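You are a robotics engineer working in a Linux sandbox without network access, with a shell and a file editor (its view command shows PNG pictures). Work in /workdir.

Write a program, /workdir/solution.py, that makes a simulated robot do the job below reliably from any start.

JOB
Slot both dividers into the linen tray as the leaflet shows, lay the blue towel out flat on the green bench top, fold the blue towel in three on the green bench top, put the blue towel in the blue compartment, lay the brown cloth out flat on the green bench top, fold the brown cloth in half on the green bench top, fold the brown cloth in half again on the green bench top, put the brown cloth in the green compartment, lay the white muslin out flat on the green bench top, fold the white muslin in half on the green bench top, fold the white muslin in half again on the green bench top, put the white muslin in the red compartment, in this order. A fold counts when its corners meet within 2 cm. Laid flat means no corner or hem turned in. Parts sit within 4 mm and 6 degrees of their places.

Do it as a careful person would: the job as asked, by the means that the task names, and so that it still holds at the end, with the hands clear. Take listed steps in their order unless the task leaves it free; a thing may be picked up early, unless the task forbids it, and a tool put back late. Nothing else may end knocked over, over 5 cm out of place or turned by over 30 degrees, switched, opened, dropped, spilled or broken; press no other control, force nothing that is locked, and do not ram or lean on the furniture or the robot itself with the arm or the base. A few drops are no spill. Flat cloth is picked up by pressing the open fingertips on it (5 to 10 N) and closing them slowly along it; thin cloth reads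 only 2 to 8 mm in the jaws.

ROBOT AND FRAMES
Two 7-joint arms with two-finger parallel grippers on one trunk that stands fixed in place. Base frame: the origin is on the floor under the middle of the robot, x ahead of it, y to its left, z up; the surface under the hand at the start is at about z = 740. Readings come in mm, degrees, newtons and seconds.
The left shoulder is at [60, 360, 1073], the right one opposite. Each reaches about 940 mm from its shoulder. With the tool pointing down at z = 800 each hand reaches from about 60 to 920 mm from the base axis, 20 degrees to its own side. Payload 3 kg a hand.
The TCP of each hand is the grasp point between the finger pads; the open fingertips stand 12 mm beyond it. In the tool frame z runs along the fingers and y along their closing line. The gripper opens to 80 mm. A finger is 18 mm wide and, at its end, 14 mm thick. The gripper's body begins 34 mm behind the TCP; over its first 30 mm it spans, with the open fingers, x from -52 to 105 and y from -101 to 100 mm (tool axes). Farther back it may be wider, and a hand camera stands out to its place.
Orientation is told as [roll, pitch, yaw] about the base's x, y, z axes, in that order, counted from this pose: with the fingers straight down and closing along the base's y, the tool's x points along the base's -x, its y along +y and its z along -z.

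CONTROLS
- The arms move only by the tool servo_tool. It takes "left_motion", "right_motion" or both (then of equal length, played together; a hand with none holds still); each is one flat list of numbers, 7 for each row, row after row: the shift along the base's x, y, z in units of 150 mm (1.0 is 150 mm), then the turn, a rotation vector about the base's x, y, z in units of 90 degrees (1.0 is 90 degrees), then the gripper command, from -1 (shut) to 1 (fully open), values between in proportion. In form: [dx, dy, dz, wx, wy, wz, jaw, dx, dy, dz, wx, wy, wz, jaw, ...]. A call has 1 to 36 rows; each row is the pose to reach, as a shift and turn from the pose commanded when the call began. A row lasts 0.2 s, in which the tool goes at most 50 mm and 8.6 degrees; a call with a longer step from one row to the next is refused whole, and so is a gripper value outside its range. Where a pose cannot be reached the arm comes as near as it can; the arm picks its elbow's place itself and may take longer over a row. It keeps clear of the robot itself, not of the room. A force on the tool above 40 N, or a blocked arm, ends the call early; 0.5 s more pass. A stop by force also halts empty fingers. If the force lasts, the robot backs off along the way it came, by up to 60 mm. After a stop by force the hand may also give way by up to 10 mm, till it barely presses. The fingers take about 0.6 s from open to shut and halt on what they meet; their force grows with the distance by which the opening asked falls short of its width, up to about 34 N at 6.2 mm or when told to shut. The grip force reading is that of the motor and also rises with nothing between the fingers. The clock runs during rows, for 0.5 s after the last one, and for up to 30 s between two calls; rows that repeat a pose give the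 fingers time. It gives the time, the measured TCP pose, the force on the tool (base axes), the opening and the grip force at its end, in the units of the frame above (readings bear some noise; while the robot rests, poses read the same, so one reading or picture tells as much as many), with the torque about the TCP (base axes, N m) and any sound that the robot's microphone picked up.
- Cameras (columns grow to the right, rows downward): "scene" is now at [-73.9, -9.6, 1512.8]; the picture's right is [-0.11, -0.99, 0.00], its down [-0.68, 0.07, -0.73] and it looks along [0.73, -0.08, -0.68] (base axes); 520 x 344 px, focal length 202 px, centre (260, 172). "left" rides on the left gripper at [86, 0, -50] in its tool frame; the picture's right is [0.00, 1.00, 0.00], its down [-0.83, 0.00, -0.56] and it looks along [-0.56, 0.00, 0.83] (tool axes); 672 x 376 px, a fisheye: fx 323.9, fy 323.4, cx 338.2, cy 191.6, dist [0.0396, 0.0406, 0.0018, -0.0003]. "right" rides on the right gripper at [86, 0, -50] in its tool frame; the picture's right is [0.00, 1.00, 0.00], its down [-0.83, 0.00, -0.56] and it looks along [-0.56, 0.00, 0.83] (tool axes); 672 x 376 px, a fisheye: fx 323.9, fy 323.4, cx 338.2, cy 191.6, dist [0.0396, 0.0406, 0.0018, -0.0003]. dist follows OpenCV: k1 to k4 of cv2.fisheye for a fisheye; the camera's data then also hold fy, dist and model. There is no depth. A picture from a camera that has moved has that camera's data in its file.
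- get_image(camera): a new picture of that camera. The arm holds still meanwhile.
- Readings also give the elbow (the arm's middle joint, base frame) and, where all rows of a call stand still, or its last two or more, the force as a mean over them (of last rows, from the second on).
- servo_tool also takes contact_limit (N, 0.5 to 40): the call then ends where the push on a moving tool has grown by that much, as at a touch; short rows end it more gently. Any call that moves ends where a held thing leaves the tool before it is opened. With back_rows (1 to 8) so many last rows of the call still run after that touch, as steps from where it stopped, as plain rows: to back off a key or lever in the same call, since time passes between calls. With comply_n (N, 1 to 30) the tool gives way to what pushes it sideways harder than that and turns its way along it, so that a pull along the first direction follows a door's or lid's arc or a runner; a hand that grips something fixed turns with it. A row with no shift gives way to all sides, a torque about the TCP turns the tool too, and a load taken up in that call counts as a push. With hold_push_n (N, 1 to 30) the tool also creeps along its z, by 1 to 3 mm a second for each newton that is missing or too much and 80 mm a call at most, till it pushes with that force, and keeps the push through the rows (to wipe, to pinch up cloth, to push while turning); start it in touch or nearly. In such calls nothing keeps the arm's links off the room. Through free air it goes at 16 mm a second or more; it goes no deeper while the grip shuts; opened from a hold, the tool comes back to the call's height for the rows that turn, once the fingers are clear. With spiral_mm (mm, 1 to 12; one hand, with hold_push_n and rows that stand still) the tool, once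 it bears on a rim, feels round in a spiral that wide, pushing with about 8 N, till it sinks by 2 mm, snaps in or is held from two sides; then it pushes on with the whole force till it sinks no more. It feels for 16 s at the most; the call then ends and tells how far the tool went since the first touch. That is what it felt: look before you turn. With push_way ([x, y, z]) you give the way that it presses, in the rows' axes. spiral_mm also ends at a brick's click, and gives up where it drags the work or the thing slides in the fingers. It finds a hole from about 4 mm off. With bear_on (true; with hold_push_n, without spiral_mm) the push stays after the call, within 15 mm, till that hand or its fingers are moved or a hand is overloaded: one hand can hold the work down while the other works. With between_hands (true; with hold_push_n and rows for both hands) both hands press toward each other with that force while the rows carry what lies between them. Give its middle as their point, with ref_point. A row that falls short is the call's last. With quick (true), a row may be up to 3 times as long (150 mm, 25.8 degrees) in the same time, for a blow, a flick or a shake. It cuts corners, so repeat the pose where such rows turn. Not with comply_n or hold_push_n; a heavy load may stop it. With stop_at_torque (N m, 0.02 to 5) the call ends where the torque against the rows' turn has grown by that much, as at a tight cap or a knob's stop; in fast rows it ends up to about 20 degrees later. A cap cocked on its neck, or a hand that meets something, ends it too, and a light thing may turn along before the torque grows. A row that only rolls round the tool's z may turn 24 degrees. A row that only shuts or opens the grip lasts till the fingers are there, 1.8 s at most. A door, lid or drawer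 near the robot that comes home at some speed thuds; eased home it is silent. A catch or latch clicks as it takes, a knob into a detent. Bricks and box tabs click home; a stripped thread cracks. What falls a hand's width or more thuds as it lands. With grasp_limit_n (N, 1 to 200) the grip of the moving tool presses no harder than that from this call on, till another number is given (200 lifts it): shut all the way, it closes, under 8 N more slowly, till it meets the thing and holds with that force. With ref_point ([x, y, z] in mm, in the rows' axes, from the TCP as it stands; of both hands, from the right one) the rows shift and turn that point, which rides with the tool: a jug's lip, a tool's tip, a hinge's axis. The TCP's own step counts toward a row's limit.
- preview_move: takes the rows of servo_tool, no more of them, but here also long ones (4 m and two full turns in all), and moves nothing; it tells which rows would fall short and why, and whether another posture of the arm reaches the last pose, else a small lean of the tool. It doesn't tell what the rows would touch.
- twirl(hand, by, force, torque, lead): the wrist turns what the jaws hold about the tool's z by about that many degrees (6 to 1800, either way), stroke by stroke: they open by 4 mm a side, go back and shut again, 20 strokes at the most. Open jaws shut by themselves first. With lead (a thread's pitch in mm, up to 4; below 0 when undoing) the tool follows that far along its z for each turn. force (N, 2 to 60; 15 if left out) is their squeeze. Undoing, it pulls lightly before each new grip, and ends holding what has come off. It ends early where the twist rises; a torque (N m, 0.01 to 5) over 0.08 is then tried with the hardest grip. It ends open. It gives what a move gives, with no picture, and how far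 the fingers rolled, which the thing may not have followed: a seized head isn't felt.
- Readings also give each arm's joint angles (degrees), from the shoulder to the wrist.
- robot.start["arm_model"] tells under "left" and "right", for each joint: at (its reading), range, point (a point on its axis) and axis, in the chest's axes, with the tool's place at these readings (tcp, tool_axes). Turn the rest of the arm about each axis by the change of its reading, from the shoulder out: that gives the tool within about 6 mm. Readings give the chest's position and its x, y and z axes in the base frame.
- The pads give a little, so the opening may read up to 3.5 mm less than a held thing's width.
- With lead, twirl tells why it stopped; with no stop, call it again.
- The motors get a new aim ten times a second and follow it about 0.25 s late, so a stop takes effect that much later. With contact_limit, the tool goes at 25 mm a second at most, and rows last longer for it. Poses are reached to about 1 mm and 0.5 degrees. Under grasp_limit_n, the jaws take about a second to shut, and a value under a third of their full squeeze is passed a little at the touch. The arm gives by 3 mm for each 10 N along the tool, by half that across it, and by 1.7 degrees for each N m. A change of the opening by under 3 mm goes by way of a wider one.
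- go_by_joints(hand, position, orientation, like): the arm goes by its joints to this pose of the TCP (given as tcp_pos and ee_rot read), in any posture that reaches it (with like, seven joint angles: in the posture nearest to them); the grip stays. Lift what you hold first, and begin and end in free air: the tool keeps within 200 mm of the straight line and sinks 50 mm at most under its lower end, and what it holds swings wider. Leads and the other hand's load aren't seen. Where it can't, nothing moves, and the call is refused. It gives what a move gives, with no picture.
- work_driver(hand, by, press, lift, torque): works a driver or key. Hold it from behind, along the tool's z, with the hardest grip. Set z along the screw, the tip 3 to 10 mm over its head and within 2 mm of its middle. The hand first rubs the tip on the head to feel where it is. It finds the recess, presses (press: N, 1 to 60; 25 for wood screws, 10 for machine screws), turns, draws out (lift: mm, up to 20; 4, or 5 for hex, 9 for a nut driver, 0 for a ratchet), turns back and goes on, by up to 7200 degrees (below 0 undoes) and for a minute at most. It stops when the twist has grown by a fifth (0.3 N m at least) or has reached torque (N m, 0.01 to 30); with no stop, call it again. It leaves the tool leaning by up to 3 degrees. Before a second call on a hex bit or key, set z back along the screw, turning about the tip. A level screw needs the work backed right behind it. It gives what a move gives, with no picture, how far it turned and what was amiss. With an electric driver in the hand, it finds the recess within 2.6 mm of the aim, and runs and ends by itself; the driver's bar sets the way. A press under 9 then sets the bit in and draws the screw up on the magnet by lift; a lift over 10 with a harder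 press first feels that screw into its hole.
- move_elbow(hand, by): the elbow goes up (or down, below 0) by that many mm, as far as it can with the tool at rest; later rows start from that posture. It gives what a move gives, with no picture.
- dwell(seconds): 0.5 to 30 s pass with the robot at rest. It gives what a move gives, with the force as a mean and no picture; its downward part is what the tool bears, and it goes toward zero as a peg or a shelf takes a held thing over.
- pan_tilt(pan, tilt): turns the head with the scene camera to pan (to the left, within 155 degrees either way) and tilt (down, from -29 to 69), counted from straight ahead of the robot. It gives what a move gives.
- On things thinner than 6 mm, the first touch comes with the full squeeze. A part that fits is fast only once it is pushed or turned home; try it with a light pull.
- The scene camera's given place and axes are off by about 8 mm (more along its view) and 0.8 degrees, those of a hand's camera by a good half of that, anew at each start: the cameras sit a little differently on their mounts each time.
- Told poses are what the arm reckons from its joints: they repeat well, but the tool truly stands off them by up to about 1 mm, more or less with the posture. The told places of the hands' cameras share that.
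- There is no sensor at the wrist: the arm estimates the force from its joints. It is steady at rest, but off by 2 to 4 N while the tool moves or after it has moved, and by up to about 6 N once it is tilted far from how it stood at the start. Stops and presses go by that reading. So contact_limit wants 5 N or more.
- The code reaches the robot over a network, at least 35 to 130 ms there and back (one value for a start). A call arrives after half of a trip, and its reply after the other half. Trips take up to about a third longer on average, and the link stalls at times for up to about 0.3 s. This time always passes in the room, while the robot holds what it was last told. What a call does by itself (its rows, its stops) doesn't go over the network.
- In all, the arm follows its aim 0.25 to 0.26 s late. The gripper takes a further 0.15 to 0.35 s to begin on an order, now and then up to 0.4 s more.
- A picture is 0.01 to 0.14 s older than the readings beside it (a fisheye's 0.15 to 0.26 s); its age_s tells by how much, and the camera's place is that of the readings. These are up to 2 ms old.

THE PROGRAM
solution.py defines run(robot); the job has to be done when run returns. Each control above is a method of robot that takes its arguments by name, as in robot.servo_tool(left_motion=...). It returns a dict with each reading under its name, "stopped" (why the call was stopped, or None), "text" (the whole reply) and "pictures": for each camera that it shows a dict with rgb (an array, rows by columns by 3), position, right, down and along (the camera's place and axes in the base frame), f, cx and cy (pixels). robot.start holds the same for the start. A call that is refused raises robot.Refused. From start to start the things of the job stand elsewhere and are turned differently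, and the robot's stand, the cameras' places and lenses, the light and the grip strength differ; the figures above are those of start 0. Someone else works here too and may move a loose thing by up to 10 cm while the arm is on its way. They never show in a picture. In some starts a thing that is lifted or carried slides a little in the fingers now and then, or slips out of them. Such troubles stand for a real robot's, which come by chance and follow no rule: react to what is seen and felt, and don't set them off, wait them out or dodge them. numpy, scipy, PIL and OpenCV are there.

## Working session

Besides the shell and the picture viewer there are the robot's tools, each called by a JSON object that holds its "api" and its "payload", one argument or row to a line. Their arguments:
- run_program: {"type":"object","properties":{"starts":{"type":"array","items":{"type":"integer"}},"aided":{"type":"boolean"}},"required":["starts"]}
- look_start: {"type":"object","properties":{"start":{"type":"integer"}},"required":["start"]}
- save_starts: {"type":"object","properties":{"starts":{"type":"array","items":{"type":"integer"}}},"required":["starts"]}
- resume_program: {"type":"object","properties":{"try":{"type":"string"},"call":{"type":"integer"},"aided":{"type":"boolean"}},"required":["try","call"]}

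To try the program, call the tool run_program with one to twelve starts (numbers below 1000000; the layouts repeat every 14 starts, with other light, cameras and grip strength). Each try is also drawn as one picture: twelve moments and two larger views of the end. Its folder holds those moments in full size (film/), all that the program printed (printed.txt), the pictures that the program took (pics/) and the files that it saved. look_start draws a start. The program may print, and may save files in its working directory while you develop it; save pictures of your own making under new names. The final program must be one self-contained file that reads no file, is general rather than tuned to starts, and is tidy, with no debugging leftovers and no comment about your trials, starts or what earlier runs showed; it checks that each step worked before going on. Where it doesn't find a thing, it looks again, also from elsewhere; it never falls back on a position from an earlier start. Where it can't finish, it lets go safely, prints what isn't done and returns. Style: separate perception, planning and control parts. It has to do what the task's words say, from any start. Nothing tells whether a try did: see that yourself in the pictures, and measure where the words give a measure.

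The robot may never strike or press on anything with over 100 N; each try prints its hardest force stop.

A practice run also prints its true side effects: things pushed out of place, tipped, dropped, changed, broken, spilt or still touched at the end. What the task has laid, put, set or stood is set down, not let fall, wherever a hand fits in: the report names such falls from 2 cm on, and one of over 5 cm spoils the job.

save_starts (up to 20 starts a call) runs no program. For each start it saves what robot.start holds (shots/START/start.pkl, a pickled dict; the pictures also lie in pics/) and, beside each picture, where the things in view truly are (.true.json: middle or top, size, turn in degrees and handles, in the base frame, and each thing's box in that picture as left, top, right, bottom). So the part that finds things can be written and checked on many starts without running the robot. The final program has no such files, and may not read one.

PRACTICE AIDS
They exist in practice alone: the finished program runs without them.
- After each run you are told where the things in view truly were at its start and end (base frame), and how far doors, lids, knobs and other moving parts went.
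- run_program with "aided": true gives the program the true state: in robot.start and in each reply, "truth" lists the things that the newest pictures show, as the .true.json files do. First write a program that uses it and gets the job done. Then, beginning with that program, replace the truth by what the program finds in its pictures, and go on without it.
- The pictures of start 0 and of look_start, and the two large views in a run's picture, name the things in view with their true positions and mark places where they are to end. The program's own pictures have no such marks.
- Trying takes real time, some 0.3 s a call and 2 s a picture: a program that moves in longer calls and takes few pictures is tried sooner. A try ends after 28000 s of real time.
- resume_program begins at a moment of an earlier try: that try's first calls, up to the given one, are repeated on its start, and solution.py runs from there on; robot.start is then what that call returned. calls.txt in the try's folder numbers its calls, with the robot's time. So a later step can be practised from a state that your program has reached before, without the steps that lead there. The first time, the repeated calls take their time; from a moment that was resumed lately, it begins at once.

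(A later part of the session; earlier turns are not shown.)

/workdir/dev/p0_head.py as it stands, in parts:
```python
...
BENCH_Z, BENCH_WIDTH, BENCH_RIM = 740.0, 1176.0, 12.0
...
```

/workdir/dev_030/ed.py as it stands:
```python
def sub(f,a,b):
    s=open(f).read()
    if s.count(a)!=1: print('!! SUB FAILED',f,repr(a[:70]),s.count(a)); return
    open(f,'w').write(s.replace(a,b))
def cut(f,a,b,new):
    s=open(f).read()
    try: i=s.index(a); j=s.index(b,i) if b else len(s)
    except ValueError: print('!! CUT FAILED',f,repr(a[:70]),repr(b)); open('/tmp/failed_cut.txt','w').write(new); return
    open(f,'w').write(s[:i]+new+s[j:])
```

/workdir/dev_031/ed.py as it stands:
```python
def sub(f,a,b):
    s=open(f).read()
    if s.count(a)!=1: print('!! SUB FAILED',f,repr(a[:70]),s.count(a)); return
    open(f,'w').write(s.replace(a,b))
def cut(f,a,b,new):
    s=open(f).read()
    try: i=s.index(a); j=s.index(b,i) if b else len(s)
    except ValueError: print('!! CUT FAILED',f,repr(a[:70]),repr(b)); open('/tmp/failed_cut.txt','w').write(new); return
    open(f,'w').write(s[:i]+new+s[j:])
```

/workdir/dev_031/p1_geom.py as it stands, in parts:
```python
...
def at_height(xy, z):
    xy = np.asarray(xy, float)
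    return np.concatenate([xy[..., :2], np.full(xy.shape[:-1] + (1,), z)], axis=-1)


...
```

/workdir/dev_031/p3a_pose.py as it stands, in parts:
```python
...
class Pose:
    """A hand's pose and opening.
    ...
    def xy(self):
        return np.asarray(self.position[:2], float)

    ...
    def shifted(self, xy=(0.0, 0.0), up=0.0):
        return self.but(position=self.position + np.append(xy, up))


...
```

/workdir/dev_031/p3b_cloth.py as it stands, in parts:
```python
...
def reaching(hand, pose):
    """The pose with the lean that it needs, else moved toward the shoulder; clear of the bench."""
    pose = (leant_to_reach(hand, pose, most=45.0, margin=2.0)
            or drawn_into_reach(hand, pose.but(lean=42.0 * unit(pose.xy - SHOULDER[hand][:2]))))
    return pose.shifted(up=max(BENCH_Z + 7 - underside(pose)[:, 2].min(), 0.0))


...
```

```bash
cd /workdir/dev; cat p0_head.py p1_geom.py p3a_pose.py p3c_fold.py
```

```text
"""Fit the dividers into the linen tray, then spread, fold and stow three cloths.

Lengths are in mm, angles in degrees, forces in N; places are in the robot's base frame.
The file has four parts: geometry, perception, planning and control. The job follows them.
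"""
import itertools
from dataclasses import dataclass, replace
from functools import partial

import cv2
import numpy as np
from scipy import ndimage
from scipy.optimize import least_squares
from scipy.spatial.transform import Rotation

# The robot
HANDS = ("left", "right")
SIDE = {"left": 1.0, "right": -1.0}
SHOULDER = {"left": np.array([60.0, 360.0, 1073.0]), "right": np.array([60.0, -360.0, 1073.0])}
WRIST_REACH, WRIST_BEHIND_TCP, WRIST_ASIDE = 715.0, 207.0, 88.0
WRIST_TURN = (-203.0, 113.0)
FINGERTIP, FULLY_OPEN = 12.0, 80.0
GRIPPER_UNDERSIDE = [(x, y, -34.0) for x, half in ((-52, 60), (0, 101), (105, 60)) for y in (-half, half)]
HAND_BALLS = np.array([(0, -70, -62, 36), (0, 70, -62, 36), (0, 0, -70, 52), (75, -35, -60, 36),
                       (75, 35, -60, 36), (0, 0, -140, 58), (0, 0, -215, 62)], float)
CAMERA_IN_TOOL, CAMERA_SQUINT = np.array([86.0, 0.0, -50.0]), 34.0

# The bench, the tray and its dividers
BENCH_Z, BENCH_WIDTH, BENCH_RIM = 740.0, 1176.0, 12.0
BACK_LIMIT = 960.0
TRAY_HALF, TRAY_INNER_HALF = 186.0, 178.0
TRAY_FLOOR_Z, TRAY_RIM_Z = BENCH_Z + 6.0, BENCH_Z + 40.0
PATCH_NEAR, PATCH_FAR = 12.0, 171.0
COMPARTMENT_MIDDLE = 91.5
DIVIDER_THICKNESS, DIVIDER_HEIGHT = 10.0, 42.0


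@dataclass(frozen=True)
class Divider:
    """A divider, its place in the tray's frame, and where along it the fingers may hold it."""
    name: str
    length: float
    place: tuple
    turn: float
    holds: tuple


DIVIDERS = (Divider("long divider", 354.0, (0.0, 0.0), 0.0, (28.0, -28.0)),
            Divider("short divider", 171.0, (0.0, COMPARTMENT_MIDDLE), 90.0, (0, 25, -25, 45, -45)))


@dataclass(frozen=True)
class Cloth:
    """A cloth, its place in the tray's frame, and how far out it is set aside if it is in the way.

    Each fold takes its front over a share of its depth, and some mm on for what the crease takes up.
    """
    name: str
    colour: str
    size: tuple
    folds: tuple
    patch: str
    place: tuple
    parking_x: float = 0.0


IN_THREE, IN_QUARTERS = ((2 / 3, 1.0), (1.0, -8.0)), ((1.0, 6.0), (1.0, -4.0))
CLOTHS = (Cloth("blue towel", "blue", (415.0, 297.0), IN_THREE, "blue patch", (0.0, -COMPARTMENT_MIDDLE)),
          Cloth("brown cloth", "brown", (277.0, 277.0), IN_QUARTERS, "green patch",
                (COMPARTMENT_MIDDLE, COMPARTMENT_MIDDLE), 905.0),
          Cloth("white muslin", "white", (277.0, 277.0), IN_QUARTERS, "red patch",
                (-COMPARTMENT_MIDDLE, COMPARTMENT_MIDDLE), 670.0))
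CLOTH_COLOURS = tuple(cloth.colour for cloth in CLOTHS)


def cloths_after(cloth):
    return CLOTHS[CLOTHS.index(cloth) + 1:]


# ----------------------------------------------------------------------------------------------
# Geometry
# ----------------------------------------------------------------------------------------------

UP = np.array([0.0, 0.0, 1.0])
FINGERS_DOWN = np.diag([-1.0, 1.0, -1.0])


def unit(v):
    v = np.asarray(v, float)
    return v / max(np.linalg.norm(v), 1e-9)


def heading(degrees):
    return np.array([np.cos(np.radians(degrees)), np.sin(np.radians(degrees))])


def bearing(v):
    return float(np.degrees(np.arctan2(v[1], v[0])))


def left_of(v):
    return np.array([-v[1], v[0]])


def wrap(angle, period=360.0):
    return (angle + period / 2) % period - period / 2


def dist(a, b):
    return float(np.linalg.norm(np.asarray(a, float) - np.asarray(b, float)))


def logistic(odds):
    return float(1 / (1 + np.exp(-odds)))


def at_height(xy, z):
    xy = np.asarray(xy, float)
    return np.concatenate([xy[..., :2], np.full(xy.shape[:-1] + (1,), z)], axis=-1)


def rotation(vector_degrees):
    return Rotation.from_rotvec(np.asarray(vector_degrees, float), degrees=True).as_matrix()


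def fit_line(points):
    """The middle of the points, and their direction from the first toward the last."""
    middle = points.mean(axis=0)
    direction = np.linalg.svd(points - middle, full_matrices=False)[2][0]
    return middle, direction if direction @ (points[-1] - points[0]) >= 0 else -direction


@dataclass
class Frame:
    """A place and a turn in the plane of the bench."""
    origin: np.ndarray
    yaw: float

    def world(self, local):
        local, x = np.asarray(local, float), heading(self.yaw)
        return self.origin + local[..., :1] * x + local[..., 1:2] * left_of(x)

    def local(self, world):
        x = heading(self.yaw)
        return (np.asarray(world, float)[..., :2] - self.origin) @ np.array([x, left_of(x)]).T


# ----------------------------------------------------------------------------------------------
# Planning
# ----------------------------------------------------------------------------------------------

@dataclass(frozen=True, eq=False)
class Pose:
    """A hand's pose and opening.

    At yaw 0 the fingers close along y and the camera is on the robot's side of them. `lean` is
    the level direction in which the fingers point; its length is their angle from the vertical.
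    """
    position: np.ndarray
    yaw: float = 0.0
    lean: tuple = (0.0, 0.0)
    opening: float = FULLY_OPEN

    @classmethod
    def from_vector(cls, v):
        return cls(np.array(v[:3]), float(v[3]), np.array(v[4:6]), float(v[6]))

    @classmethod
    def from_axes(cls, position, axes, near_yaw, opening):
        fingers = axes[:, 2]
        lean = unit(fingers[:2]) * np.degrees(np.arccos(np.clip(-fingers[2], -1, 1)))
        upright = rotation([-lean[1], lean[0], 0.0]) @ axes
        yaw = near_yaw + wrap(bearing(-upright[:, 0]) - near_yaw)
        return cls(np.array(position, float), yaw, lean, opening)

    @property
    def vector(self):
        return np.concatenate([self.position, [self.yaw], self.lean, [self.opening]])

    @property
    def axes(self):
        return rotation([self.lean[1], -self.lean[0], 0]) @ rotation([0, 0, self.yaw]) @ FINGERS_DOWN

    @property
    def xy(self):
        return np.asarray(self.position[:2], float)

    def but(self, **changes):
        return replace(self, **changes)

    def toward(self, other, share):
        return Pose.from_vector(self.vector + share * (other.vector - self.vector))

    def at_z(self, z):
        return self.but(position=at_height(self.position, z))

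    def shifted(self, xy=(0.0, 0.0), up=0.0):
        return self.but(position=self.position + np.append(xy, up))


def in_reach(hand, pose, margin=0.0):
    fingers = pose.axes[:, 2]
    to_shoulder = SHOULDER[hand] - pose.position + WRIST_BEHIND_TCP * fingers
    along = to_shoulder @ fingers
    across = np.linalg.norm(to_shoulder - along * fingers)
    return np.hypot(along, across - WRIST_ASIDE) <= WRIST_REACH - margin


def leant_to_reach(hand, pose, direction=None, most=45.0, margin=0.0):
    """The pose with the least extra lean that brings it within reach, or None."""
    direction = unit(pose.xy - SHOULDER[hand][:2] if direction is None else direction)
    for angle in np.arange(0.0, most + 0.1, 2.5):
        leant = pose.but(lean=pose.lean + angle * direction)
        if in_reach(hand, leant, margin):
            return leant
    return None


def drawn_into_reach(hand, pose):
    """The pose, moved level toward the shoulder as far as need be."""
    step = 5.0 * unit(SHOULDER[hand][:2] - pose.xy)
    moved = (pose.shifted(i * step) for i in range(80))
    return next((p for p in moved if in_reach(hand, p, margin=3.0)), pose)


def yaw_range(hand, xy):
    """The least and the greatest yaw that the wrist allows at a place."""
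    return np.sort(bearing(xy - SHOULDER[hand][:2]) + SIDE[hand] * np.array(WRIST_TURN))


def jaw_yaws(hand, xy, yaw):
    """The usable yaws that close the fingers along the same line as `yaw`."""
    low, high = yaw_range(hand, xy)
    return [float(y) for y in wrap(yaw, 180.0) + np.arange(-360, 361, 180) if low <= y <= high]


def jaw_yaw(hand, xy, yaw, liked):
    return min(jaw_yaws(hand, xy, yaw), key=lambda y: abs(y - liked))


def underside(pose):
    """The corners of the gripper's body on the fingers' side."""
    return pose.position + np.array(GRIPPER_UNDERSIDE) @ pose.axes.T


def clearance(poses):
    """The least distance between the two hands."""
    left, right = (poses[hand].position + HAND_BALLS[:, :3] @ poses[hand].axes.T for hand in HANDS)
    radii = HAND_BALLS[:, 3]
    return (np.linalg.norm(left[:, None] - right, axis=2) - radii[:, None] - radii).min()


def kept_apart(poses, margin=45.0):
    """The two poses, moved away from each other as far as need be."""
    step = 6.0 * unit(poses["left"].xy - poses["right"].xy + [0.0, 1.0])
    for _ in range(40):
        if clearance(poses) >= margin:
            break
        poses = {hand: drawn_into_reach(hand, pose.shifted(SIDE[hand] * step))
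                 for hand, pose in poses.items()}
    return poses


def together(steps):
    """A list of poses by hand, as paths by hand."""
    return {hand: [step[hand] for step in steps] for hand in steps[0]}


def route(starts, goals, height):
    """Steps for both hands that keep them apart, and no lower than `height` on the way."""
    def raised(poses):
        return {hand: drawn_into_reach(hand, pose.at_z(max(pose.position[2], height)))
                for hand, pose in poses.items()}

    first, last = raised(starts), raised(goals)
    way = [{hand: first[hand].toward(last[hand], share).but(opening=goals[hand].opening)
            for hand in HANDS} for share in np.linspace(0, 1, 8)]
    if min(map(clearance, way)) < 45:
        way = [kept_apart(step) for step in way]
    else:
        way = [way[-1]]
    steps = [first] + way + [last, goals]
    return [step for before, step in zip([starts] + steps, steps)
            if any(dist(before[hand].vector, step[hand].vector) > 1 for hand in HANDS)] or [goals]


def camera_pose(place, yaw, tilt):
    """The pose that puts the hand's camera there, looking `tilt` ahead of straight down."""
    pose = Pose(np.zeros(3), yaw, (tilt - CAMERA_SQUINT) * heading(yaw))
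    return pose.but(position=np.asarray(place, float) - pose.axes @ CAMERA_IN_TOOL)


def survey_poses(tray, bench):
    """Pairs of poses from which the cameras see the tray and the bench's edges from many sides."""
    left = [((100, -90), 1050, -75, 34), ((100, -270), 1050, 100, 34), ((60, -370), 1100, -50, 34),
            ((120, -170), 910, -90, 20), ((-120, -170), 910, -90, 20)]
    right = [((-55, 245), 1030, -80, 34), ((-15, -165), 1040, 90, 29), ((45, 55), 1060, 150, 34),
             ((-95, 230), 920, 90, 20), ((-335, 230), 910, 90, 20)]
    return [{"left": camera_pose(at_height(bench.world(l[0]), l[1]), *l[2:]),
             "right": camera_pose(at_height(tray.world(r[0]), r[1]), *r[2:])}
            for l, r in zip(left, right)]


def pose_above(xy, height, divider):
    """The right hand's pose for looking straight down, the picture's width along a divider."""
    return camera_pose(at_height(xy, BENCH_Z + height), 90.0 + divider.turn, 5.0)


def pose_beside(tray):
    """The right hand's pose for looking into the tray from over the red compartment's corner."""
    return camera_pose(at_height(tray.world((-130, 160)), BENCH_Z + 330), tray.yaw - 30, 30.0)


def divider_grasp(divider, frame):
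    """The right hand's pose for taking a standing divider, or None.

    Where the divider is far, the hand leans across it; the fingers then tip it to their faces.
    """
    yaw = jaw_yaw("right", frame.origin, frame.yaw, 180.0 - divider.turn)
    across = left_of(heading(yaw))
    across *= np.sign(across @ (frame.origin - SHOULDER["right"][:2]))
    grasps = []
    for offset in divider.holds:
        upright = Pose(at_height(frame.origin + offset * heading(yaw), BENCH_Z + 33), yaw, opening=42.0)
        grasps.append(leant_to_reach("right", upright, across, most=32.5))
    return min(filter(None, grasps), key=lambda grasp: np.linalg.norm(grasp.lean), default=None)


def divider_seat(divider, frame, grasp, tray):
    """The pose in which the divider, taken from `frame` by `grasp`, stands in its slots."""
    yaw = jaw_yaw("right", tray.world(divider.place), tray.yaw + divider.turn, grasp.yaw)
    xy = tray.world(divider.place) + (grasp.xy - frame.origin) @ heading(grasp.yaw) * heading(yaw)
    return Pose(at_height(xy, grasp.position[2] + TRAY_FLOOR_Z - BENCH_Z), yaw, opening=0.0)


def insertion_path(divider, seat, tray):
    """From over the slots to where both ends of the divider are level between the walls.

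    The divider is hardly shorter than the gap. So one end is dipped in first and kept against its
    wall till the other is in: the long divider's heavier end, the short one's at the long divider.
    On the way down it weaves a little, so that an end which meets a rib drops into the slot.
    """
    first = unit(tray.origin - seat.xy) @ heading(seat.yaw) > 0
    ahead = heading(seat.yaw) * (1.0 if first else -1.0)
    rim = TRAY_RIM_Z - TRAY_FLOOR_Z + (4.0 if divider.turn else 1.0)
    marks = [(-3.0, 0.0, rim + 22, 3.2)]
    marks += [(np.interp(up, (-6, -1, 2), (4.5, 4.0, -3.0)), 2.0 * (-1) ** k, rim + up, 3.2)
              for k, up in enumerate(np.arange(13.0, -14.0, -2.0))]
    marks += [(3.0, 0.0, rim - 16, 0.0)]
    return [seat.shifted(along * ahead + across * left_of(ahead), up).but(lean=-tilt * ahead)
            for along, across, up, tilt in marks]


def slide_frames(outline, pivot, shift, turn):
    """The frames that a cloth passes through as it slides and turns, clear of what stands behind it."""
    frames = []
    for share in np.linspace(0, 1, 7 if abs(turn) >= 20 else 2):
        frame = Frame(pivot + share * shift, share * turn)
        beyond = frame.world(outline.rim - pivot)[:, 0].max() - BACK_LIMIT
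        frames.append(Frame(frame.origin - [max(beyond, 0.0) * (share > 0), 0.0], frame.yaw))
    return frames


def sliding_path(hand, spot, yaw, frames):
    """A hand's poses with its shut fingertips on a spot that rides with the frames; or None."""
    poses = [Pose(at_height(frame.world(spot), BENCH_Z + FINGERTIP), yaw + frame.yaw, opening=6.0) for frame in frames]
    far = leant_to_reach(hand, max(poses, key=lambda pose: dist(pose.xy, SHOULDER[hand][:2])), most=17.5, margin=4.0)
    if far is None or min(pose.xy[0] for pose in poses) < 552:
        return None
    return [pose.but(lean=far.lean).at_z(BENCH_Z + fingertip_depth(far)) for pose in poses]


def paired_paths(outline, pivot, frames, ahead=0.0):
    """The poses in which two hands, far apart on an open cloth, take it through frames; or None."""
    options = itertools.product((150, 135, 120, 105, 92), (0, -20, 20, -40, -60), (0, -20, 20), (0, -15, 15))
    for radius, dx, dy, skew in sorted(options, key=lambda o: np.abs(o[1:]).sum() - o[0]):
        turn = 90.0 - frames[-1].yaw / 2 + skew
        spots = {hand: outline.middle + [ahead + dx, dy] + SIDE[hand] * radius * heading(turn) for hand in HANDS}
        if outline.grid.at(outline.depth, list(spots.values())).min() > 24:
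            paths = {hand: sliding_path(hand, spot - pivot, turn - 90.0 - 90.0 * SIDE[hand], frames)
                     for hand, spot in spots.items()}
            if all(paths.values()):
                return paths
    return None


def ironing_paths(outline, out, back, turn):
    """Two hands' poses for sliding a cloth by `out`, over the bench's edge, and then to `back`.

    What is turned in falls open there, and the edge smooths it as it comes back.
    """
    frames = [Frame(outline.middle, 0.0)] + [Frame(outline.middle + shift, turn) for shift in (out, back)]
    return paired_paths(outline, outline.middle, frames, np.ptp(outline.rim[:, 0]) / 8)


def smoothing_path(corner, middle):
    """A hand and its poses for stroking a raised corner down with the shut fingers; or None."""
    hand, outward = "left" if corner[1] > middle[1] else "right", unit(corner - middle)
    end = best_pinch(pinch_options(hand, corner - 14 * outward, bearing(outward), 0.0, play=90), 0.0)
    return end and (hand, end.shifted(-42 * outward), end)


def shove_paths(outline, pivot, frames):
    """The poses in which one hand's open fingertips take a cloth through frames; or None.

    To slide the cloth they bear near its leading edge, to turn it far they bear on its middle.
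    """
    turn, ways = frames[-1].yaw, [heading(outline.box()[0].yaw + 90 * k) for k in range(4)]
    twisting, way = abs(turn) >= 20, max(ways, key=lambda way: way @ (frames[-1].origin - pivot))
    spot = outline.foothold(0 * way if twisting else way)
    for nearer in np.arange(0.0, 200.0, 20.0):
        if outline.grid.at(outline.depth, [spot - [nearer, 0.0]])[0] < 12:
            return None
        places = [frame.world(spot - [nearer, 0.0] - pivot) for frame in frames]
        options = []
        for hand, line in itertools.product(HANDS, (0.0, 90.0) if twisting else (0.0,)):
            far = max(places, key=lambda xy: dist(xy, SHOULDER[hand][:2]))
            low, high = yaw_range(hand, places[-1])
            for cost, pose in pinch_options(hand, far, bearing(way) + line, 76.0):
                if low < pose.yaw + turn < high and cost < (0.01 if twisting else 1.2):
                    cost += abs(pose.yaw + turn / 2 + 30 * SIDE[hand]) / 400 - SIDE[hand] * far[1] / 500
                    options.append((cost, {hand: [pose.shifted(xy - far).but(yaw=pose.yaw + frame.yaw)
                                                  for xy, frame in zip(places, frames)]}))
        if options:
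            return min(options, key=lambda option: option[0])[1]
    return None


# Taking a hem at the bench's edge: the hand's pitch, and how far the lower finger keeps from the edge
CLAMP_PITCH, EDGE_CLEARANCE = 55.0, 2.5
# How far in from the hem the upper fingertip bears, for folding and for carrying all layers
FOLD_BITE, STOW_BITE = 21.0, 28.0
CLAMP_SINK = 2.5


def hem_pose(hand, position, pitch, toe=0.0, opening=0.0):
    """A pose that points `pitch` ahead of straight down and closes in that same upright plane.

    The camera is on the outer side, and `toe` points the fingers toward the other hand.
    """
    sideways = Pose(np.zeros(3), -90.0 * SIDE[hand], (0.0, -SIDE[hand] * toe))
    return Pose.from_axes(position, rotation([0.0, -pitch, 0.0]) @ sideways.axes, sideways.yaw, opening)


def hem_pose_in_reach(hand, position, least_pitch, toe=0.0):
    poses = [hem_pose(hand, position, pitch, toe) for pitch in np.arange(least_pitch, 92, 2.0)]
    return next((pose for pose in poses if in_reach(hand, pose, 2.0)), poses[0])


def edge_x(bench, y):
    """Where the bench's near edge is."""
    return bench.world([-BENCH_RIM, bench.local([bench.origin[0], y])[1]])[0]


def clamp_path(hand, bench, hem, layers, bite, toe):
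    """The poses in which the fingers take a hem that lies at the bench's edge, without creasing it.

    The upper fingertip bears on the cloth and draws it over the edge, while the lower one rises
    before the edge. Gives the pose with the fingers just clear of the cloth, and the last one.
    """
    pitch = np.radians(CLAMP_PITCH)
    fingers, across = np.array([np.sin(pitch), 0, -np.cos(pitch)]), np.array([np.cos(pitch), 0, np.sin(pitch)])
    face, top = edge_x(bench, hem[1]) - EDGE_CLEARANCE, BENCH_Z + 0.8 * (1 + layers)

    def pose(x, z, slack):
        opening = (x - face) / across[0]
        position = np.array([x, hem[1], z]) - (FINGERTIP + 0.13 * toe) * fingers - opening / 2 * across
        return hem_pose(hand, position, CLAMP_PITCH, toe, min(opening + slack, FULLY_OPEN))

    return (pose(np.clip(hem[0] + bite, face + 6, face + 41), top - CLAMP_SINK, 5 + 2.5 * CLAMP_SINK),
            pose(face, top, 0.0).shifted((-0.5, 0.0), up=1.0))


def raising_path(hand, start, share, depth, toe):
    """The first half of the low arc on which a clamped hem is carried over that share of the depth.

    It ends where the camera sees the cloth's far edge.
    """
    marks = ((0.03, 28, 58), (0.12, 52, 42), (0.28, 70, 18), (0.48, 76, -4) if share == 1 else (0.6, 78, 14))
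    return [hem_pose_in_reach(hand, at_height(start + [done * share * depth, 0.0], BENCH_Z + up), pitch, toe)
            for done, up, pitch in marks]


def lowering_path(hand, goal, toe):
    """The second half: it ends where the hem, once let go, falls on `goal`."""
    marks = ((70, 66, -20), (42, 52, -28), (28, 40, -28))
    return [hem_pose_in_reach(hand, at_height(goal - [short, 0.0], BENCH_Z + up), pitch, toe)
            for short, up, pitch in marks]


def stowing_paths(start, length, aside, tray, cloth, turn_over):
    """The right hand's ways to hang a folded cloth up by its front, to carry it past its
    compartment, and to draw it in over the far wall, so that its layers trail evenly.

    The cloth's middle is `aside` to the left of the fingers.
    """
    def pose(xy, z, pitch, yaw):
        poses = (Pose(at_height(xy - [back, 0.0], z), yaw, (steeper, 0.0), 0.0)
                 for back in np.arange(0.0, 300.0, 5.0) for steeper in np.arange(pitch, 66.0, 2.5))
        return next(pose for pose in poses if in_reach("right", pose, 2.0))

    yaw = -90.0 if turn_over else 90.0
    wall = tray.world((TRAY_INNER_HALF if cloth.place[0] >= 0 else -DIVIDER_THICKNESS / 2, cloth.place[1]))
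    room, top = 2 * dist(wall, tray.world(cloth.place)), TRAY_FLOOR_Z + DIVIDER_HEIGHT
    hanging, end = top + length + 26, (room + length) / 2 - STOW_BITE - 6
    lift = [pose(start + [0.1 * length, 0], BENCH_Z + 0.5 * length, 45, 90.0),
            pose(start + [0.55 * length, 0], hanging, 5, 90.0)]
    marks = ((-12, hanging, 35), (-12, top + length - 32, 35), (0.24 * end, top + 0.72 * length - 22, 40),
             (0.53 * end, top + 0.36 * length - 10, 32), (0.81 * end, top + 6, 16), (end, top - 15, 5))
    lay = [pose(wall - short * heading(tray.yaw) - [0.0, aside * yaw / 90], z, pitch, yaw) for short, z, pitch in marks]
    return lift, [pose(np.array([680.0, lay[0].xy[1]]), hanging, 5, yaw), lay[0]], lay[1:]


def tray_pinch(spot, tray):
    """The right hand's pose for pinching in a compartment or by the tray, along the nearest wall."""
    to_walls = np.abs(np.abs(tray.local(spot))[:, None] - [0.0, TRAY_HALF]).min(axis=1)
    options = pinch_options("right", spot, tray.yaw + 90.0 * np.argmin(to_walls), 44.0, floor=TRAY_FLOOR_Z)
    return best_pinch([(cost, pose) for cost, pose in options if cost < 0.35], 90.0)
```

```bash
cd /workdir/dev; cat > /tmp/x.py <<'EOF'
from ed import *
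sub('p3c_fold.py','def slide_frames(','''def parking_path(start, goal, height):
    """The left hand's way to take a pinched cloth to a goal, round whatever lies before that."""
    marks = ((start.xy + 0.3 * (goal - start.xy) * [1.0, 0.0], height), ((goal[0] - 15, start.xy[1] + 30), height),
             (goal - [10.0, 0.0], height), (goal + [0.0, 10.0], 52.0))
    return [start.shifted(up=60)] + [reaching("left", Pose(at_height(xy, BENCH_Z + up), opening=0.0)) for xy, up in marks]


def slide_frames(''')
EOF
PYTHONPATH=. python3 /tmp/x.py; cat p5b_cloth.py
```

```text
class ClothOnBench:
    """A cloth on the bench top: how it was last seen, and the ways to move it about as it lies."""

    def __init__(self, place, cloth):
        self.place, self.cloth = place, cloth
        self.arms, self.hands = place.arms, Handling(place.arms)
        self.middle_y = float(np.clip(place.tray.origin[1] + TRAY_HALF + 310, -70, 0))
        self.edge_x = edge_x(place.bench, self.middle_y)
        self.sight_x = self.edge_x + BENCH_RIM + sight_limit(cloth.colour) + 4
        self.outline, self.neighbours = None, {}

    @property
    def share(self):
        """How much of the cloth lies open."""
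        return self.outline.area / np.prod(self.cloth.size)

    @property
    def at_edge(self):
        """Whether some of the cloth may hang over the bench's edge."""
        return np.sum(self.outline.rim[:, 0] < self.sight_x) > 20

    def is_free(self, xy):
        """Whether a pinch here would catch no other cloth."""
        return all(np.linalg.norm(other.rim - xy, axis=1).min() > 50 for other in self.neighbours.values())

    def lies_in_work_place(self, outline, margin=0.0):
        return outline.rim[:, 1].min() < self.middle_y + 160 + margin

    @property
    def is_crowded(self):
        """Whether a cloth whose turn is yet to come lies in the work place."""
        return any(self.lies_in_work_place(outline) for cloth, outline in self.neighbours.items()
                   if cloth in cloths_after(self.cloth))

    def look(self):
        """Find the cloth's outline, from right above it if it lies off to one side."""
        place = self.place
        for aside in (0, 200, -150):
            y = self.middle_y + aside
            for _ in range(2):
                views = list(place.eyes.views_from(overview_poses(y)).values())
                found = {cloth: find_cloth(views, cloth.colour, place.tray, place.bench) for cloth in CLOTHS}
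                self.outline = found.pop(self.cloth)
                self.neighbours = {cloth: outline for cloth, outline in found.items() if outline}
                if self.outline is None or abs(self.outline.middle[1] - y) < 200:
                    break
                y = float(np.clip(self.outline.middle[1], -200, 250))
            if self.outline:
                q = Panel.fit(self.outline); log("LOOK", self.cloth.colour, "area %.2f" % self.share, q.middle, "yaw %.1f" % q.yaw, q.sides, "gaps", q.gaps, "wavy %.0f" % q.waviness, truth(self.cloth.name))  # DEV
                return self.outline
        self.outline = None
        raise Setback("it is not to be seen on the bench")

    def shove(self, pivot, shift, turn=0.0):
        """Slide the cloth and turn it about a point, and look at it again. Gives the turn made."""
        outline, shift, step = self.outline, np.array(shift), np.clip(turn, -95.0, 95.0)
        plans = [(paired_paths, shift, step)] if abs(turn) >= 20 and self.share > 0.55 else []
        plans += [(shove_paths, shift, 0.0)] if plans and np.linalg.norm(shift) > 40 else []
        plans += [(shove_paths, shift, turn * (1.04 if abs(turn) > 20 else 1.0)), (shove_paths, shift, 0.0),
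                  (shove_paths, np.array([-50.0, 0.0]), 0.0)]
        for plan, shift, turn in plans:
            paths = plan(outline, pivot, slide_frames(outline, pivot, shift, turn))
            if paths:
                log("shove", shift, round(turn), {h: p[0].xy for h, p in paths.items()})  # DEV
                self.hands.shove(paths, 6.0 if self.share > 0.8 else 11.0)
                self.look()
                return turn
        raise Setback("it lies out of reach")

    def set_aside(self):
        """If the cloth lies in the work place, take it to the bench's left end.

        Drawn along by its leading part it stays fairly open. Failing that, it is carried.
        """
        margin, goal = 30.0, np.array([self.cloth.parking_x, self.place.bench.origin[1] - 80])
        for way, height in ((heading(80), 140.0), (np.zeros(2), 280.0), (heading(150), 280.0), (heading(80), 280.0)):
            if not self.lies_in_work_place(self.look(), margin):
                return
            spots = [self.outline.foothold(w) for w in (way, np.zeros(2), heading(135), heading(180), heading(45))]
            pinches = (best_pinch(pinch_options("left", xy, 0.0, 60.0, play=90), 0.0)
                       for xy in sorted(spots, key=lambda xy: not self.is_free(xy)))
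            pinch, margin = next(filter(None, pinches), None), 0.0
            log("aside", goal, pinch and pinch.vector)  # DEV
            if pinch is None:
                self.shove(self.outline.middle, np.array([700.0, self.middle_y + 40]) - self.outline.middle)
                continue
            self.hands.pinch({"left": pinch}, self.outline.middle, 14.0)
            self.arms.go({"left": parking_path(self.arms.pose["left"], goal, height)}, STEADY)
            self.hands.release(["left"], 60.0)
        if self.lies_in_work_place(self.look()):
            raise Setback(f"the {self.cloth.name} still lies in the work place")

    def drag(self, move):
        self.hands.pinch({move.hand: move.pinch}, self.outline.middle)
        self.draw_out(move.hand, np.array([0.0, SIDE[move.hand]]), np.hypot(*self.cloth.size) - 55)

    def draw_out(self, hand, way, drop):
        """Hang up what one hand has pinched, and draw it out across the work place."""
        arms, end = self.arms, np.array([700.0, self.middle_y - 20]) + way * (drop / 2 - 10)
        yaw = jaw_yaw(hand, end, 0.0, arms.pose[hand].yaw)
        lay = together(laying_path({hand: Pose(at_height(end, BENCH_Z + 30), yaw, opening=0.0)}, way, drop, -10.0))
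        raised = reaching(hand, arms.pose[hand].but(lean=(0.0, 0.0)).at_z(BENCH_Z + 0.7 * drop))
        arms.go({hand: [arms.pose[hand].shifted(up=45), raised, lay[hand][0]]}, settle=2)
        arms.go({hand: lay[hand][1:]}, STEADY)
        self.hands.release([hand], 40.0, 15 * way)

    def is_clear_of_tray(self):
        try:
            return np.abs(self.place.tray.local(self.look().rim)).max(axis=1).min() > TRAY_HALF + 12
        except Setback:
            return False

    def fetch(self):
        """If the cloth has ended up in or on the tray, bring it back to the work place."""
        place = self.place
        if self.is_clear_of_tray():
            return
        spots = heap_spots(place.look_into_tray((-20.0, 40.0)), self.cloth, place.tray, place.bench)
        log("fetch", spots, truth(self.cloth.name))  # DEV
        for spot in spots[:5]:
            pinch = tray_pinch(spot, place.tray)
            if pinch and self.hands.try_pinch("right", pinch, 45.0):
                self.draw_out("right", np.array([0.0, 1.0]), self.cloth.size[1])
                break
        self.look()


class Spreading:
    """Lays a cloth out flat.

    The hands take the two tips that are most likely the ends of a hem, hang the cloth up by them
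    and lay it down again. A hem that is still turned in is then ironed over the bench's edge.
    That is repeated till the cloth's outline is the whole rectangle.
    """
    MOST_MOVES = 45

    def __init__(self, item):
        self.item, self.cloth, self.arms, self.hands = item, item.cloth, item.arms, item.hands
        self.tried, self.shares, self.ironed = [], [], []
        self.shoves = self.draws = self.strokes = self.lays = 0

    @property
    def ease(self):
        """The mm by which the tests are eased as creases add up."""
        return min(self.lays, 8) / 2

    def run(self):
        """Gives the flat cloth's panel."""
        for _ in range(self.MOST_MOVES):
            if self.item.is_crowded:
                raise Setback("another cloth lies in the work place")
            panel = Panel.fit(self.item.outline)
            if self.is_whole(panel) and panel.gaps.max() < 13.5 + self.ease:
                log("FLAT", self.lays, truth(self.cloth.name))  # DEV
                return panel
            try:
                self.improve(panel)
            except Setback as setback:
                log("SETBACK", setback)  # DEV
                self.arms.let_go()
                self.item.look()
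        raise GiveUp("it does not come flat")

    def is_whole(self, panel):
        return (self.item.share > 0.945 - self.ease / 250 and panel.lacks(self.cloth.size).max() < 14 + self.ease
                and panel.waviness < 14 + self.ease)

    def improve(self, panel):
        item, doubtful = self.item, self.doubtful_hem(panel)
        if item.at_edge and self.draws < 2:
            return self.draw_in(panel)
        if self.is_whole(panel) and self.strokes < 1:
            self.strokes += 1
            stroke = smoothing_path(panel.corners[np.argmax(panel.gaps)], panel.middle)
            if stroke:
                log("ACT stroke", panel.corners[np.argmax(panel.gaps)])  # DEV
                self.hands.smooth(*stroke)
                return item.look()
        if doubtful:
            return self.iron(doubtful)
        move = self.choose_move()
        if isinstance(move, Shove):
            return self.offer(move)
        taken = [move.tip] if isinstance(move, Drag) else move.tips.values()
        self.tried.append([tip.xy for tip in taken])
        self.shares = [] if isinstance(move, Drag) else self.shares + [item.share]
        self.ironed, self.shoves, self.draws, self.strokes = [], 0, 0, 0
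        if isinstance(move, Drag):
            item.drag(move)
            self.tried = []
        else:
            self.spread(move)
        return item.look()

    def is_ironed(self, panel):
        """Whether the panel's front hem has been over the bench's edge since the last pinch."""
        return any(abs(wrap(panel.yaw - yaw)) < 45 for yaw in self.ironed)

    def doubtful_hem(self, panel):
        """For a nearly open cloth, the panel whose front is the next hem to iron; else None."""
        if panel.waviness > np.interp(self.item.share, (0.7, 0.76, 0.84, 0.92), (0, 24, 24, 56)):
            return None
        hems = [hem for hem in map(panel.rolled, range(4))
                if hem.front_doubt(self.cloth.size) > 14 + self.ease and not self.is_ironed(hem)]
        return max(hems, key=lambda hem: hem.front_doubt(self.cloth.size) - abs(hem.yaw) / 12, default=None)

    def shove(self, shift, turn):
        """Shove the cloth, and carry along what is known of its tips and hems. Gives the turn made."""
        item, before = self.item, self.item.outline.middle
        turn = item.shove(before, shift, turn)
        self.tried = [Frame(item.outline.middle, turn).world(np.array(places) - before) for places in self.tried]
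        self.ironed = [yaw + turn for yaw in self.ironed]
        return turn

    def offer(self, move):
        """Make the shove that brings a pair of tips before the hands."""
        nearest = self.item.outline.rim[:, 0].min() + move.shift[0]
        self.shoves += 1
        self.draws = 2 if self.shove(move.shift, move.turn) == 0 and nearest < self.item.sight_x else 1

    def inward_shift(self):
        """The shift after which the whole cloth, opened to its depth, would lie on the bench."""
        item = self.item
        near, far = item.outline.rim[:, 0].min(), item.outline.rim[:, 0].max()
        depth = min(side for side in self.cloth.size if side > min(far - near - 12, self.cloth.size[0] - 1))
        return np.array([min(item.edge_x + 45 + depth, BACK_LIMIT) - far, 0.0])

    def draw_in(self, panel):
        """Bring the cloth's front back from the bench's edge; an open cloth is ironed on the way."""
        self.draws += 1
        if self.item.share > 0.7 and abs(panel.yaw) < 20 and not self.is_ironed(panel):
            return self.iron(panel)
        room = BACK_LIMIT - self.item.outline.rim[:, 0].max()
        if room > 8:
            self.shove(np.array([min(max(self.inward_shift()[0], 40.0), room), 0.0]), 0.0)

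    def iron(self, hem):
        """Turn the cloth till this panel's front faces the robot, and slide that over the bench's edge."""
        item, doubt, yaw = self.item, hem.front_doubt(self.cloth.size), hem.yaw
        log("ACT iron", round(yaw), "doubt", round(doubt))  # DEV
        self.ironed.append(yaw)
        for _ in range(4):
            if abs(yaw) > 20:
                turn = self.shove(np.array([705.0, item.middle_y]) - item.outline.middle, -yaw)
                yaw = Panel.fit(item.outline).facing(yaw + turn).yaw
        outline = item.outline
        near, depth = outline.rim[:, 0].min(), np.ptp(outline.rim[:, 0])
        overhang = min(max(doubt + 55, 80.0), 0.42 * depth) if not item.at_edge else 65.0
        aside = np.array([0.0, item.middle_y - outline.middle[1]])
        paths = ironing_paths(outline, aside + [item.edge_x - overhang - near, 0.0], aside + self.inward_shift(), -yaw)
        if paths:
            self.hands.shove(paths, 6.0)
            self.tried = [np.array(places) + aside + self.inward_shift() for places in self.tried]
            item.look()
        else: log("no ironing path")  # DEV

    def choose_move(self):
        """The best move that the arms can make; a drag fetches a far cloth and loosens a stuck one."""
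        item, outline = self.item, self.item.outline
        tips = [tip for tip in outline.tips()
                if tip.angle < 145 and tip.xy[0] > item.sight_x + 1 and item.is_free(tip.xy)]
        moves = spreading_moves(outline, tips, self.cloth, self.tried, item.middle_y)
        stuck = len(self.shares) >= 3 and max(self.shares[-2:]) < 0.6
        if item.share < 0.6 and (stuck or dist(outline.middle, (700, item.middle_y)) > 230):
            moves.sort(key=lambda move: not isinstance(move[1], Drag))
        log("tips", [(t.xy.astype(int).tolist(), round(t.angle), round(100 * t.chance), label(self.cloth, t)) for t in tips])  # DEV
        for worth, move in moves:
            if isinstance(move, HemGrip):
                over = {hand: pose.shifted(up=120) for hand, pose in move.pinches.items()}
                steps, _ = levelling_path(move.pinches, item.middle_y)
                if not self.arms.can_follow(together([over, move.pinches] + steps[1::2])):
                    continue
            if self.shoves < 2 or not isinstance(move, Shove):
                log("ACT", round(worth, 2), ("turn", round(move.turn), move.shift) if isinstance(move, Shove) else ("drag", label(self.cloth, move.tip)) if isinstance(move, Drag) else ("pair", [label(self.cloth, t) for t in move.tips.values()], move.side))  # DEV
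                return move
        return Shove(np.array([715.0, item.middle_y]) - outline.middle, 60.0)

    def spread(self, grip):
        """Pinch two tips and pull them taut; if that may be a hem, hang the cloth up by it."""
        arms, item, length = self.arms, self.item, self.cloth.size[0]
        self.hands.pinch(grip.pinches, item.outline.middle)
        steps, span = levelling_path(dict(arms.pose), item.middle_y)
        arms.go(together(steps), settle=1)
        diagonal = np.hypot(*self.cloth.size)
        span = span.but(gap=self.hands.stretch(span, diagonal - 40))
        log("taut", round(span.gap), [arms.width(h) for h in HANDS], truth(self.cloth.name))  # DEV
        if span.gap > (length + diagonal) / 2 - 55:
            arms.go(together([span.at(*span.middle[:2], 24).poses()]), GENTLE)
        else:
            self.hang_and_lay(span, grip.side)
        self.tried = [[arms.pose[hand].xy + [0.0, 15 * SIDE[hand]] for hand in HANDS]]
        self.hands.release(HANDS, 40.0)

    def hang_and_lay(self, span, side):
        """Lay the cloth with the same face up: drawn away over the bench's edge, or toward the robot.

        The less of it was open, the farther from the edge the hands let go of it.
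        """
        arms, item, (length, width) = self.arms, self.item, self.cloth.size
        hem = min((length, width), key=lambda side: abs(span.gap + 42 - side))
        by_hem = abs(span.gap + 42 - hem) < 24
        drop = (length + width - hem if by_hem else width) - 45
        if side > 0:
            end = min(item.edge_x + drop + (70 if by_hem else 100), 885.0)
            run_up, self.ironed = end - drop - (item.edge_x - 25), [0.0]
        else:
            end = max(min(item.edge_x + 30 + min(300 * (1 - item.share), 100), 900 - drop), item.edge_x + 7)
            run_up = np.clip(910 - end - drop, 20.0, 60.0)
        log("lay", by_hem, side, round(end))  # DEV
        ends = level_span((end, item.middle_y), 30, span.gap).upright()
        start, *lay = laying_path(ends, np.array([side, 0.0]), drop, run_up, 25.0)
        high = span.at(680, item.middle_y, max(drop + 65, length - 30))
        arms.go(together([span.toward(high, 0.5).poses(), high.poses(), start]), settle=3)
        arms.go(together(lay), STEADY)
        self.lays += 1


class Folding:
    """Folds a flat cloth and puts it in its compartment.

    A pinch would crease it. So its front is brought to the bench's edge and taken there.
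    `panel` is the cloth with the hem that is to be taken next as its front, and `ease` the mm
    by which the test of a fold is eased.
    """
    PULL = 60.0

    def __init__(self, item, panel, ease):
        self.item, self.cloth, self.arms, self.hands = item, item.cloth, item.arms, item.hands
        self.ease = ease
        self.place, self.layers, self.thickness = item.place, 1, 0.0
        self.panel = panel.lengthwise(0.0) if np.ptp(self.cloth.size) > 0 else panel
        self.size = np.array(self.cloth.size)

    def run(self):
        for share, allowance in self.cloth.folds:
            persist(partial(self.lay_over, share, allowance), 3, self.recover)
            self.check_fold(share)
        persist(self.stow, 3, self.recover)

    def recover(self):
        """Let go after a setback; the step can be tried again if the cloth still lies as it did."""
        self.arms.let_go()
        self.item.look()
        self.see_panel()
        if np.abs(self.panel.size - self.size).max() > 20 or self.panel.gaps[2:].max() > 20:
            raise Setback("it has come out of shape")

    def see_panel(self, turned=0.0):
        """Take the panel from the newest outline. A hidden front is where the depth puts it."""
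        seen = Panel.fit(self.item.outline).facing(self.panel.yaw + turned)
        hidden = seen.corners[:, 0].min() < self.item.sight_x and seen.size[0] > self.size[0] - 70
        self.panel = seen.completed(self.size[0] - 3) if hidden else seen

    def bring_to_edge(self, bite):
        """Slide and turn the cloth till its front lies along the bench's edge."""
        item = self.item
        for _ in range(7):
            panel = self.panel
            turn, off = wrap(self.place.bench.yaw - panel.yaw), panel.corners[:2, 0] - item.edge_x
            shift = np.array([item.edge_x + 24 - bite + panel.size[0] / 2, max(item.middle_y, -35.0)]) - panel.middle
            log("edge", off, "turn %.1f" % turn, shift)  # DEV
            if off.min() > -12 and off.max() < 39 - bite and abs(turn) < 4 and abs(shift[1]) < 45:
                return
            if abs(turn) > 20 and item.share > 0.55:
                shift[0] = max(shift[0], 690 - panel.middle[0])
            elif abs(turn) > 20:
                shift[0] += 0.5 * (np.linalg.norm(panel.size) - panel.size[0])
            self.see_panel(item.shove(panel.middle, shift, turn))
        raise Setback("its hem does not come to the bench's edge")

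    def clamp(self, hands, inset, bite, toe=0.0, thinnest=0.6):
        """Take the front between the fingers, `inset` from its ends."""
        self.bring_to_edge(bite)
        left, right = self.panel.corners[:2]
        along = inset * unit(right - left)
        spots = {"left": left + along, "right": right - along}
        if not self.hands.clamp({hand: clamp_path(hand, self.place.bench, spots[hand], self.layers, bite, toe)
                                 for hand in hands}, thinnest):
            raise Setback("the fingers missed its hem")
        self.thickness = min(self.arms.width(hand) for hand in hands)
        scene(self.place, self.cloth.name, "clamped")  # DEV

    def lay_over(self, share, allowance):
        """Carry the front over that share of the cloth's depth.

        On the way the hands' cameras find the cloth's far edge. A curled corner ends short of it.
        """
        arms, (depth, width) = self.arms, self.size
        inset, toe = (17.0, 0.0) if width > 200 else (14.0, 14.0)
        self.clamp(HANDS, inset, FOLD_BITE, toe)
        hem = {hand: arms.pose[hand].xy - [self.PULL, 0.0] for hand in HANDS}
        arms.go({hand: [hem_pose(hand, at_height(xy, BENCH_Z + 8), CLAMP_PITCH + 10, toe)]
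                 for hand, xy in hem.items()}, SLOW)
        arms.go({hand: raising_path(hand, xy, share, depth, toe) for hand, xy in hem.items()}, GENTLE, 2)
        front = (hem["left"] + hem["right"]) / 2 + [FINGERTIP - FOLD_BITE, 0.0]
        back = Frame(front, self.panel.yaw / 2).world([[depth, width / 2], [depth, -width / 2]])
        seen = find_back_corners([self.place.eyes.view(hand) for hand in HANDS], self.cloth.colour, back)
        log("back", back.mean(axis=0), None if seen is None else seen.round(1).tolist(), truth(self.cloth.name), self.panel.yaw)  # DEV
        back = back - [5.0, 0.0] if seen is None else seen
        back[:, 0] -= np.clip(0.7 * (self.panel.gaps[[3, 2]] - 6), 0.0, 7.0)
        goal = front + share * (back.mean(axis=0) - front) + [allowance, 0.0]
        half = dist(hem["left"], hem["right"]) / 2 * unit(back[0] - back[1])
        arms.go({hand: lowering_path(hand, goal + SIDE[hand] * half, toe) for hand in HANDS}, (20.0, 8.0))
        peek(arms, HANDS, "over"); scene(self.place, self.cloth.name, "overT")  # DEV
        self.hands.release(HANDS, 44.0)

    def check_fold(self, share):
        """See that the fold is neat. After a fold in half, the right side becomes the front."""
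        panel = Panel.fit(self.item.look()).facing(self.panel.yaw)
        flaw = fold_flaw(self.item.outline, panel, self.size * [1 - share / 2, 1])
        log("FOLDED", share, "flaw %.1f" % flaw, self.size, panel.sides, panel.gaps, foldgap(self.cloth))  # DEV
        if flaw > self.ease:
            self.shake_out(panel.corners[0])
            raise Setback("the fold is not neat")
        self.panel = panel.rolled(-1) if share == 1 else panel
        self.size = self.size[::-1] * [1, 0.5] if share == 1 else self.size * [1 - share / 2, 1]
        self.layers = self.layers + 1 if self.cloth.folds is IN_THREE else 2 * self.layers

    def shake_out(self, corner):
        """Hang the cloth up by the end of its crease, so that it falls open."""
        move = Drag.plan(min(self.item.outline.tips(), key=lambda tip: dist(tip.xy, corner)))
        if move:
            self.item.drag(move)

    def stow(self):
        """Hang the folded cloth up by its open side, and lay it in its compartment.

        A single layer at the bottom would be dragged under, so such a cloth is turned over.
        """
        place, arms, (length, width) = self.place, self.arms, self.size
        turn_over = self.layers % 2 == 1
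        inset = width / 2 if turn_over else 55.0
        place.look_into_tray(self.cloth.place)
        self.clamp(["right"], inset, STOW_BITE, thinnest=0.6 if turn_over else self.thickness + 0.45)
        lift, carry, lay = stowing_paths(arms.pose["right"].xy, length, width / 2 - inset, place.tray, self.cloth, turn_over)
        arms.go({"right": lift}, GENTLE)
        arms.go({"right": carry}, STEADY, settle=3)
        scene(self.place, self.cloth.name, "hanging")  # DEV
        arms.go({"right": lay}, GENTLE)
        peek(arms, ["right"], "laid")  # DEV
        held = arms.width("right") > self.thickness - 0.9
        self.hands.release(["right"], 22.0, (-3.0, 0.0))
        view = place.look_into_tray(self.cloth.place)
        log("STOWED", truth(self.cloth.name), place.tray.world(self.cloth.place), foldgap(self.cloth))  # DEV
        if not (held and lies_neatly(view, self.cloth, self.size, place.tray, place.bench)):
            raise Setback("it does not lie neatly in its compartment")


def put_away(place, cloth):
    """Lay one cloth out flat, fold it and put it in its compartment. After a setback it begins anew."""
    item = ClothOnBench(place, cloth)
    eases = iter((0.0, 1.5, 3.0, 5.0, 8.0) + (12.0,) * 3)

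    def attempt():
        item.fetch()
        for other in cloths_after(cloth):
            if other not in item.neighbours or item.lies_in_work_place(item.neighbours[other], 30.0):
                ClothOnBench(place, other).set_aside()
                item.look()
        Folding(item, Spreading(item).run(), next(eases)).run()

    persist(attempt, 8, place.arms.let_go)


def run(robot):
    place = Workplace(robot)
    steps = [("find the tray and the bench", lambda: persist(place.survey, 3, place.arms.let_go))]
    steps += [(f"slot in the {divider.name}", DividerWork(place, divider).run) for divider in DIVIDERS]
    steps += [(f"lay out, fold and put away the {cloth.name}", partial(put_away, place, cloth)) for cloth in CLOTHS]
    for done, (name, step) in enumerate(steps):
        try:
            step()
        except (Setback, GiveUp) as trouble:
            print(f"Could not {name}: {trouble}.")
            print("Not done:", "; ".join(name for name, _ in steps[done:]))
            break
    else:
        print("The dividers are in their slots, and the three cloths lie folded in their compartments.")
    place.arms.withdraw()
```

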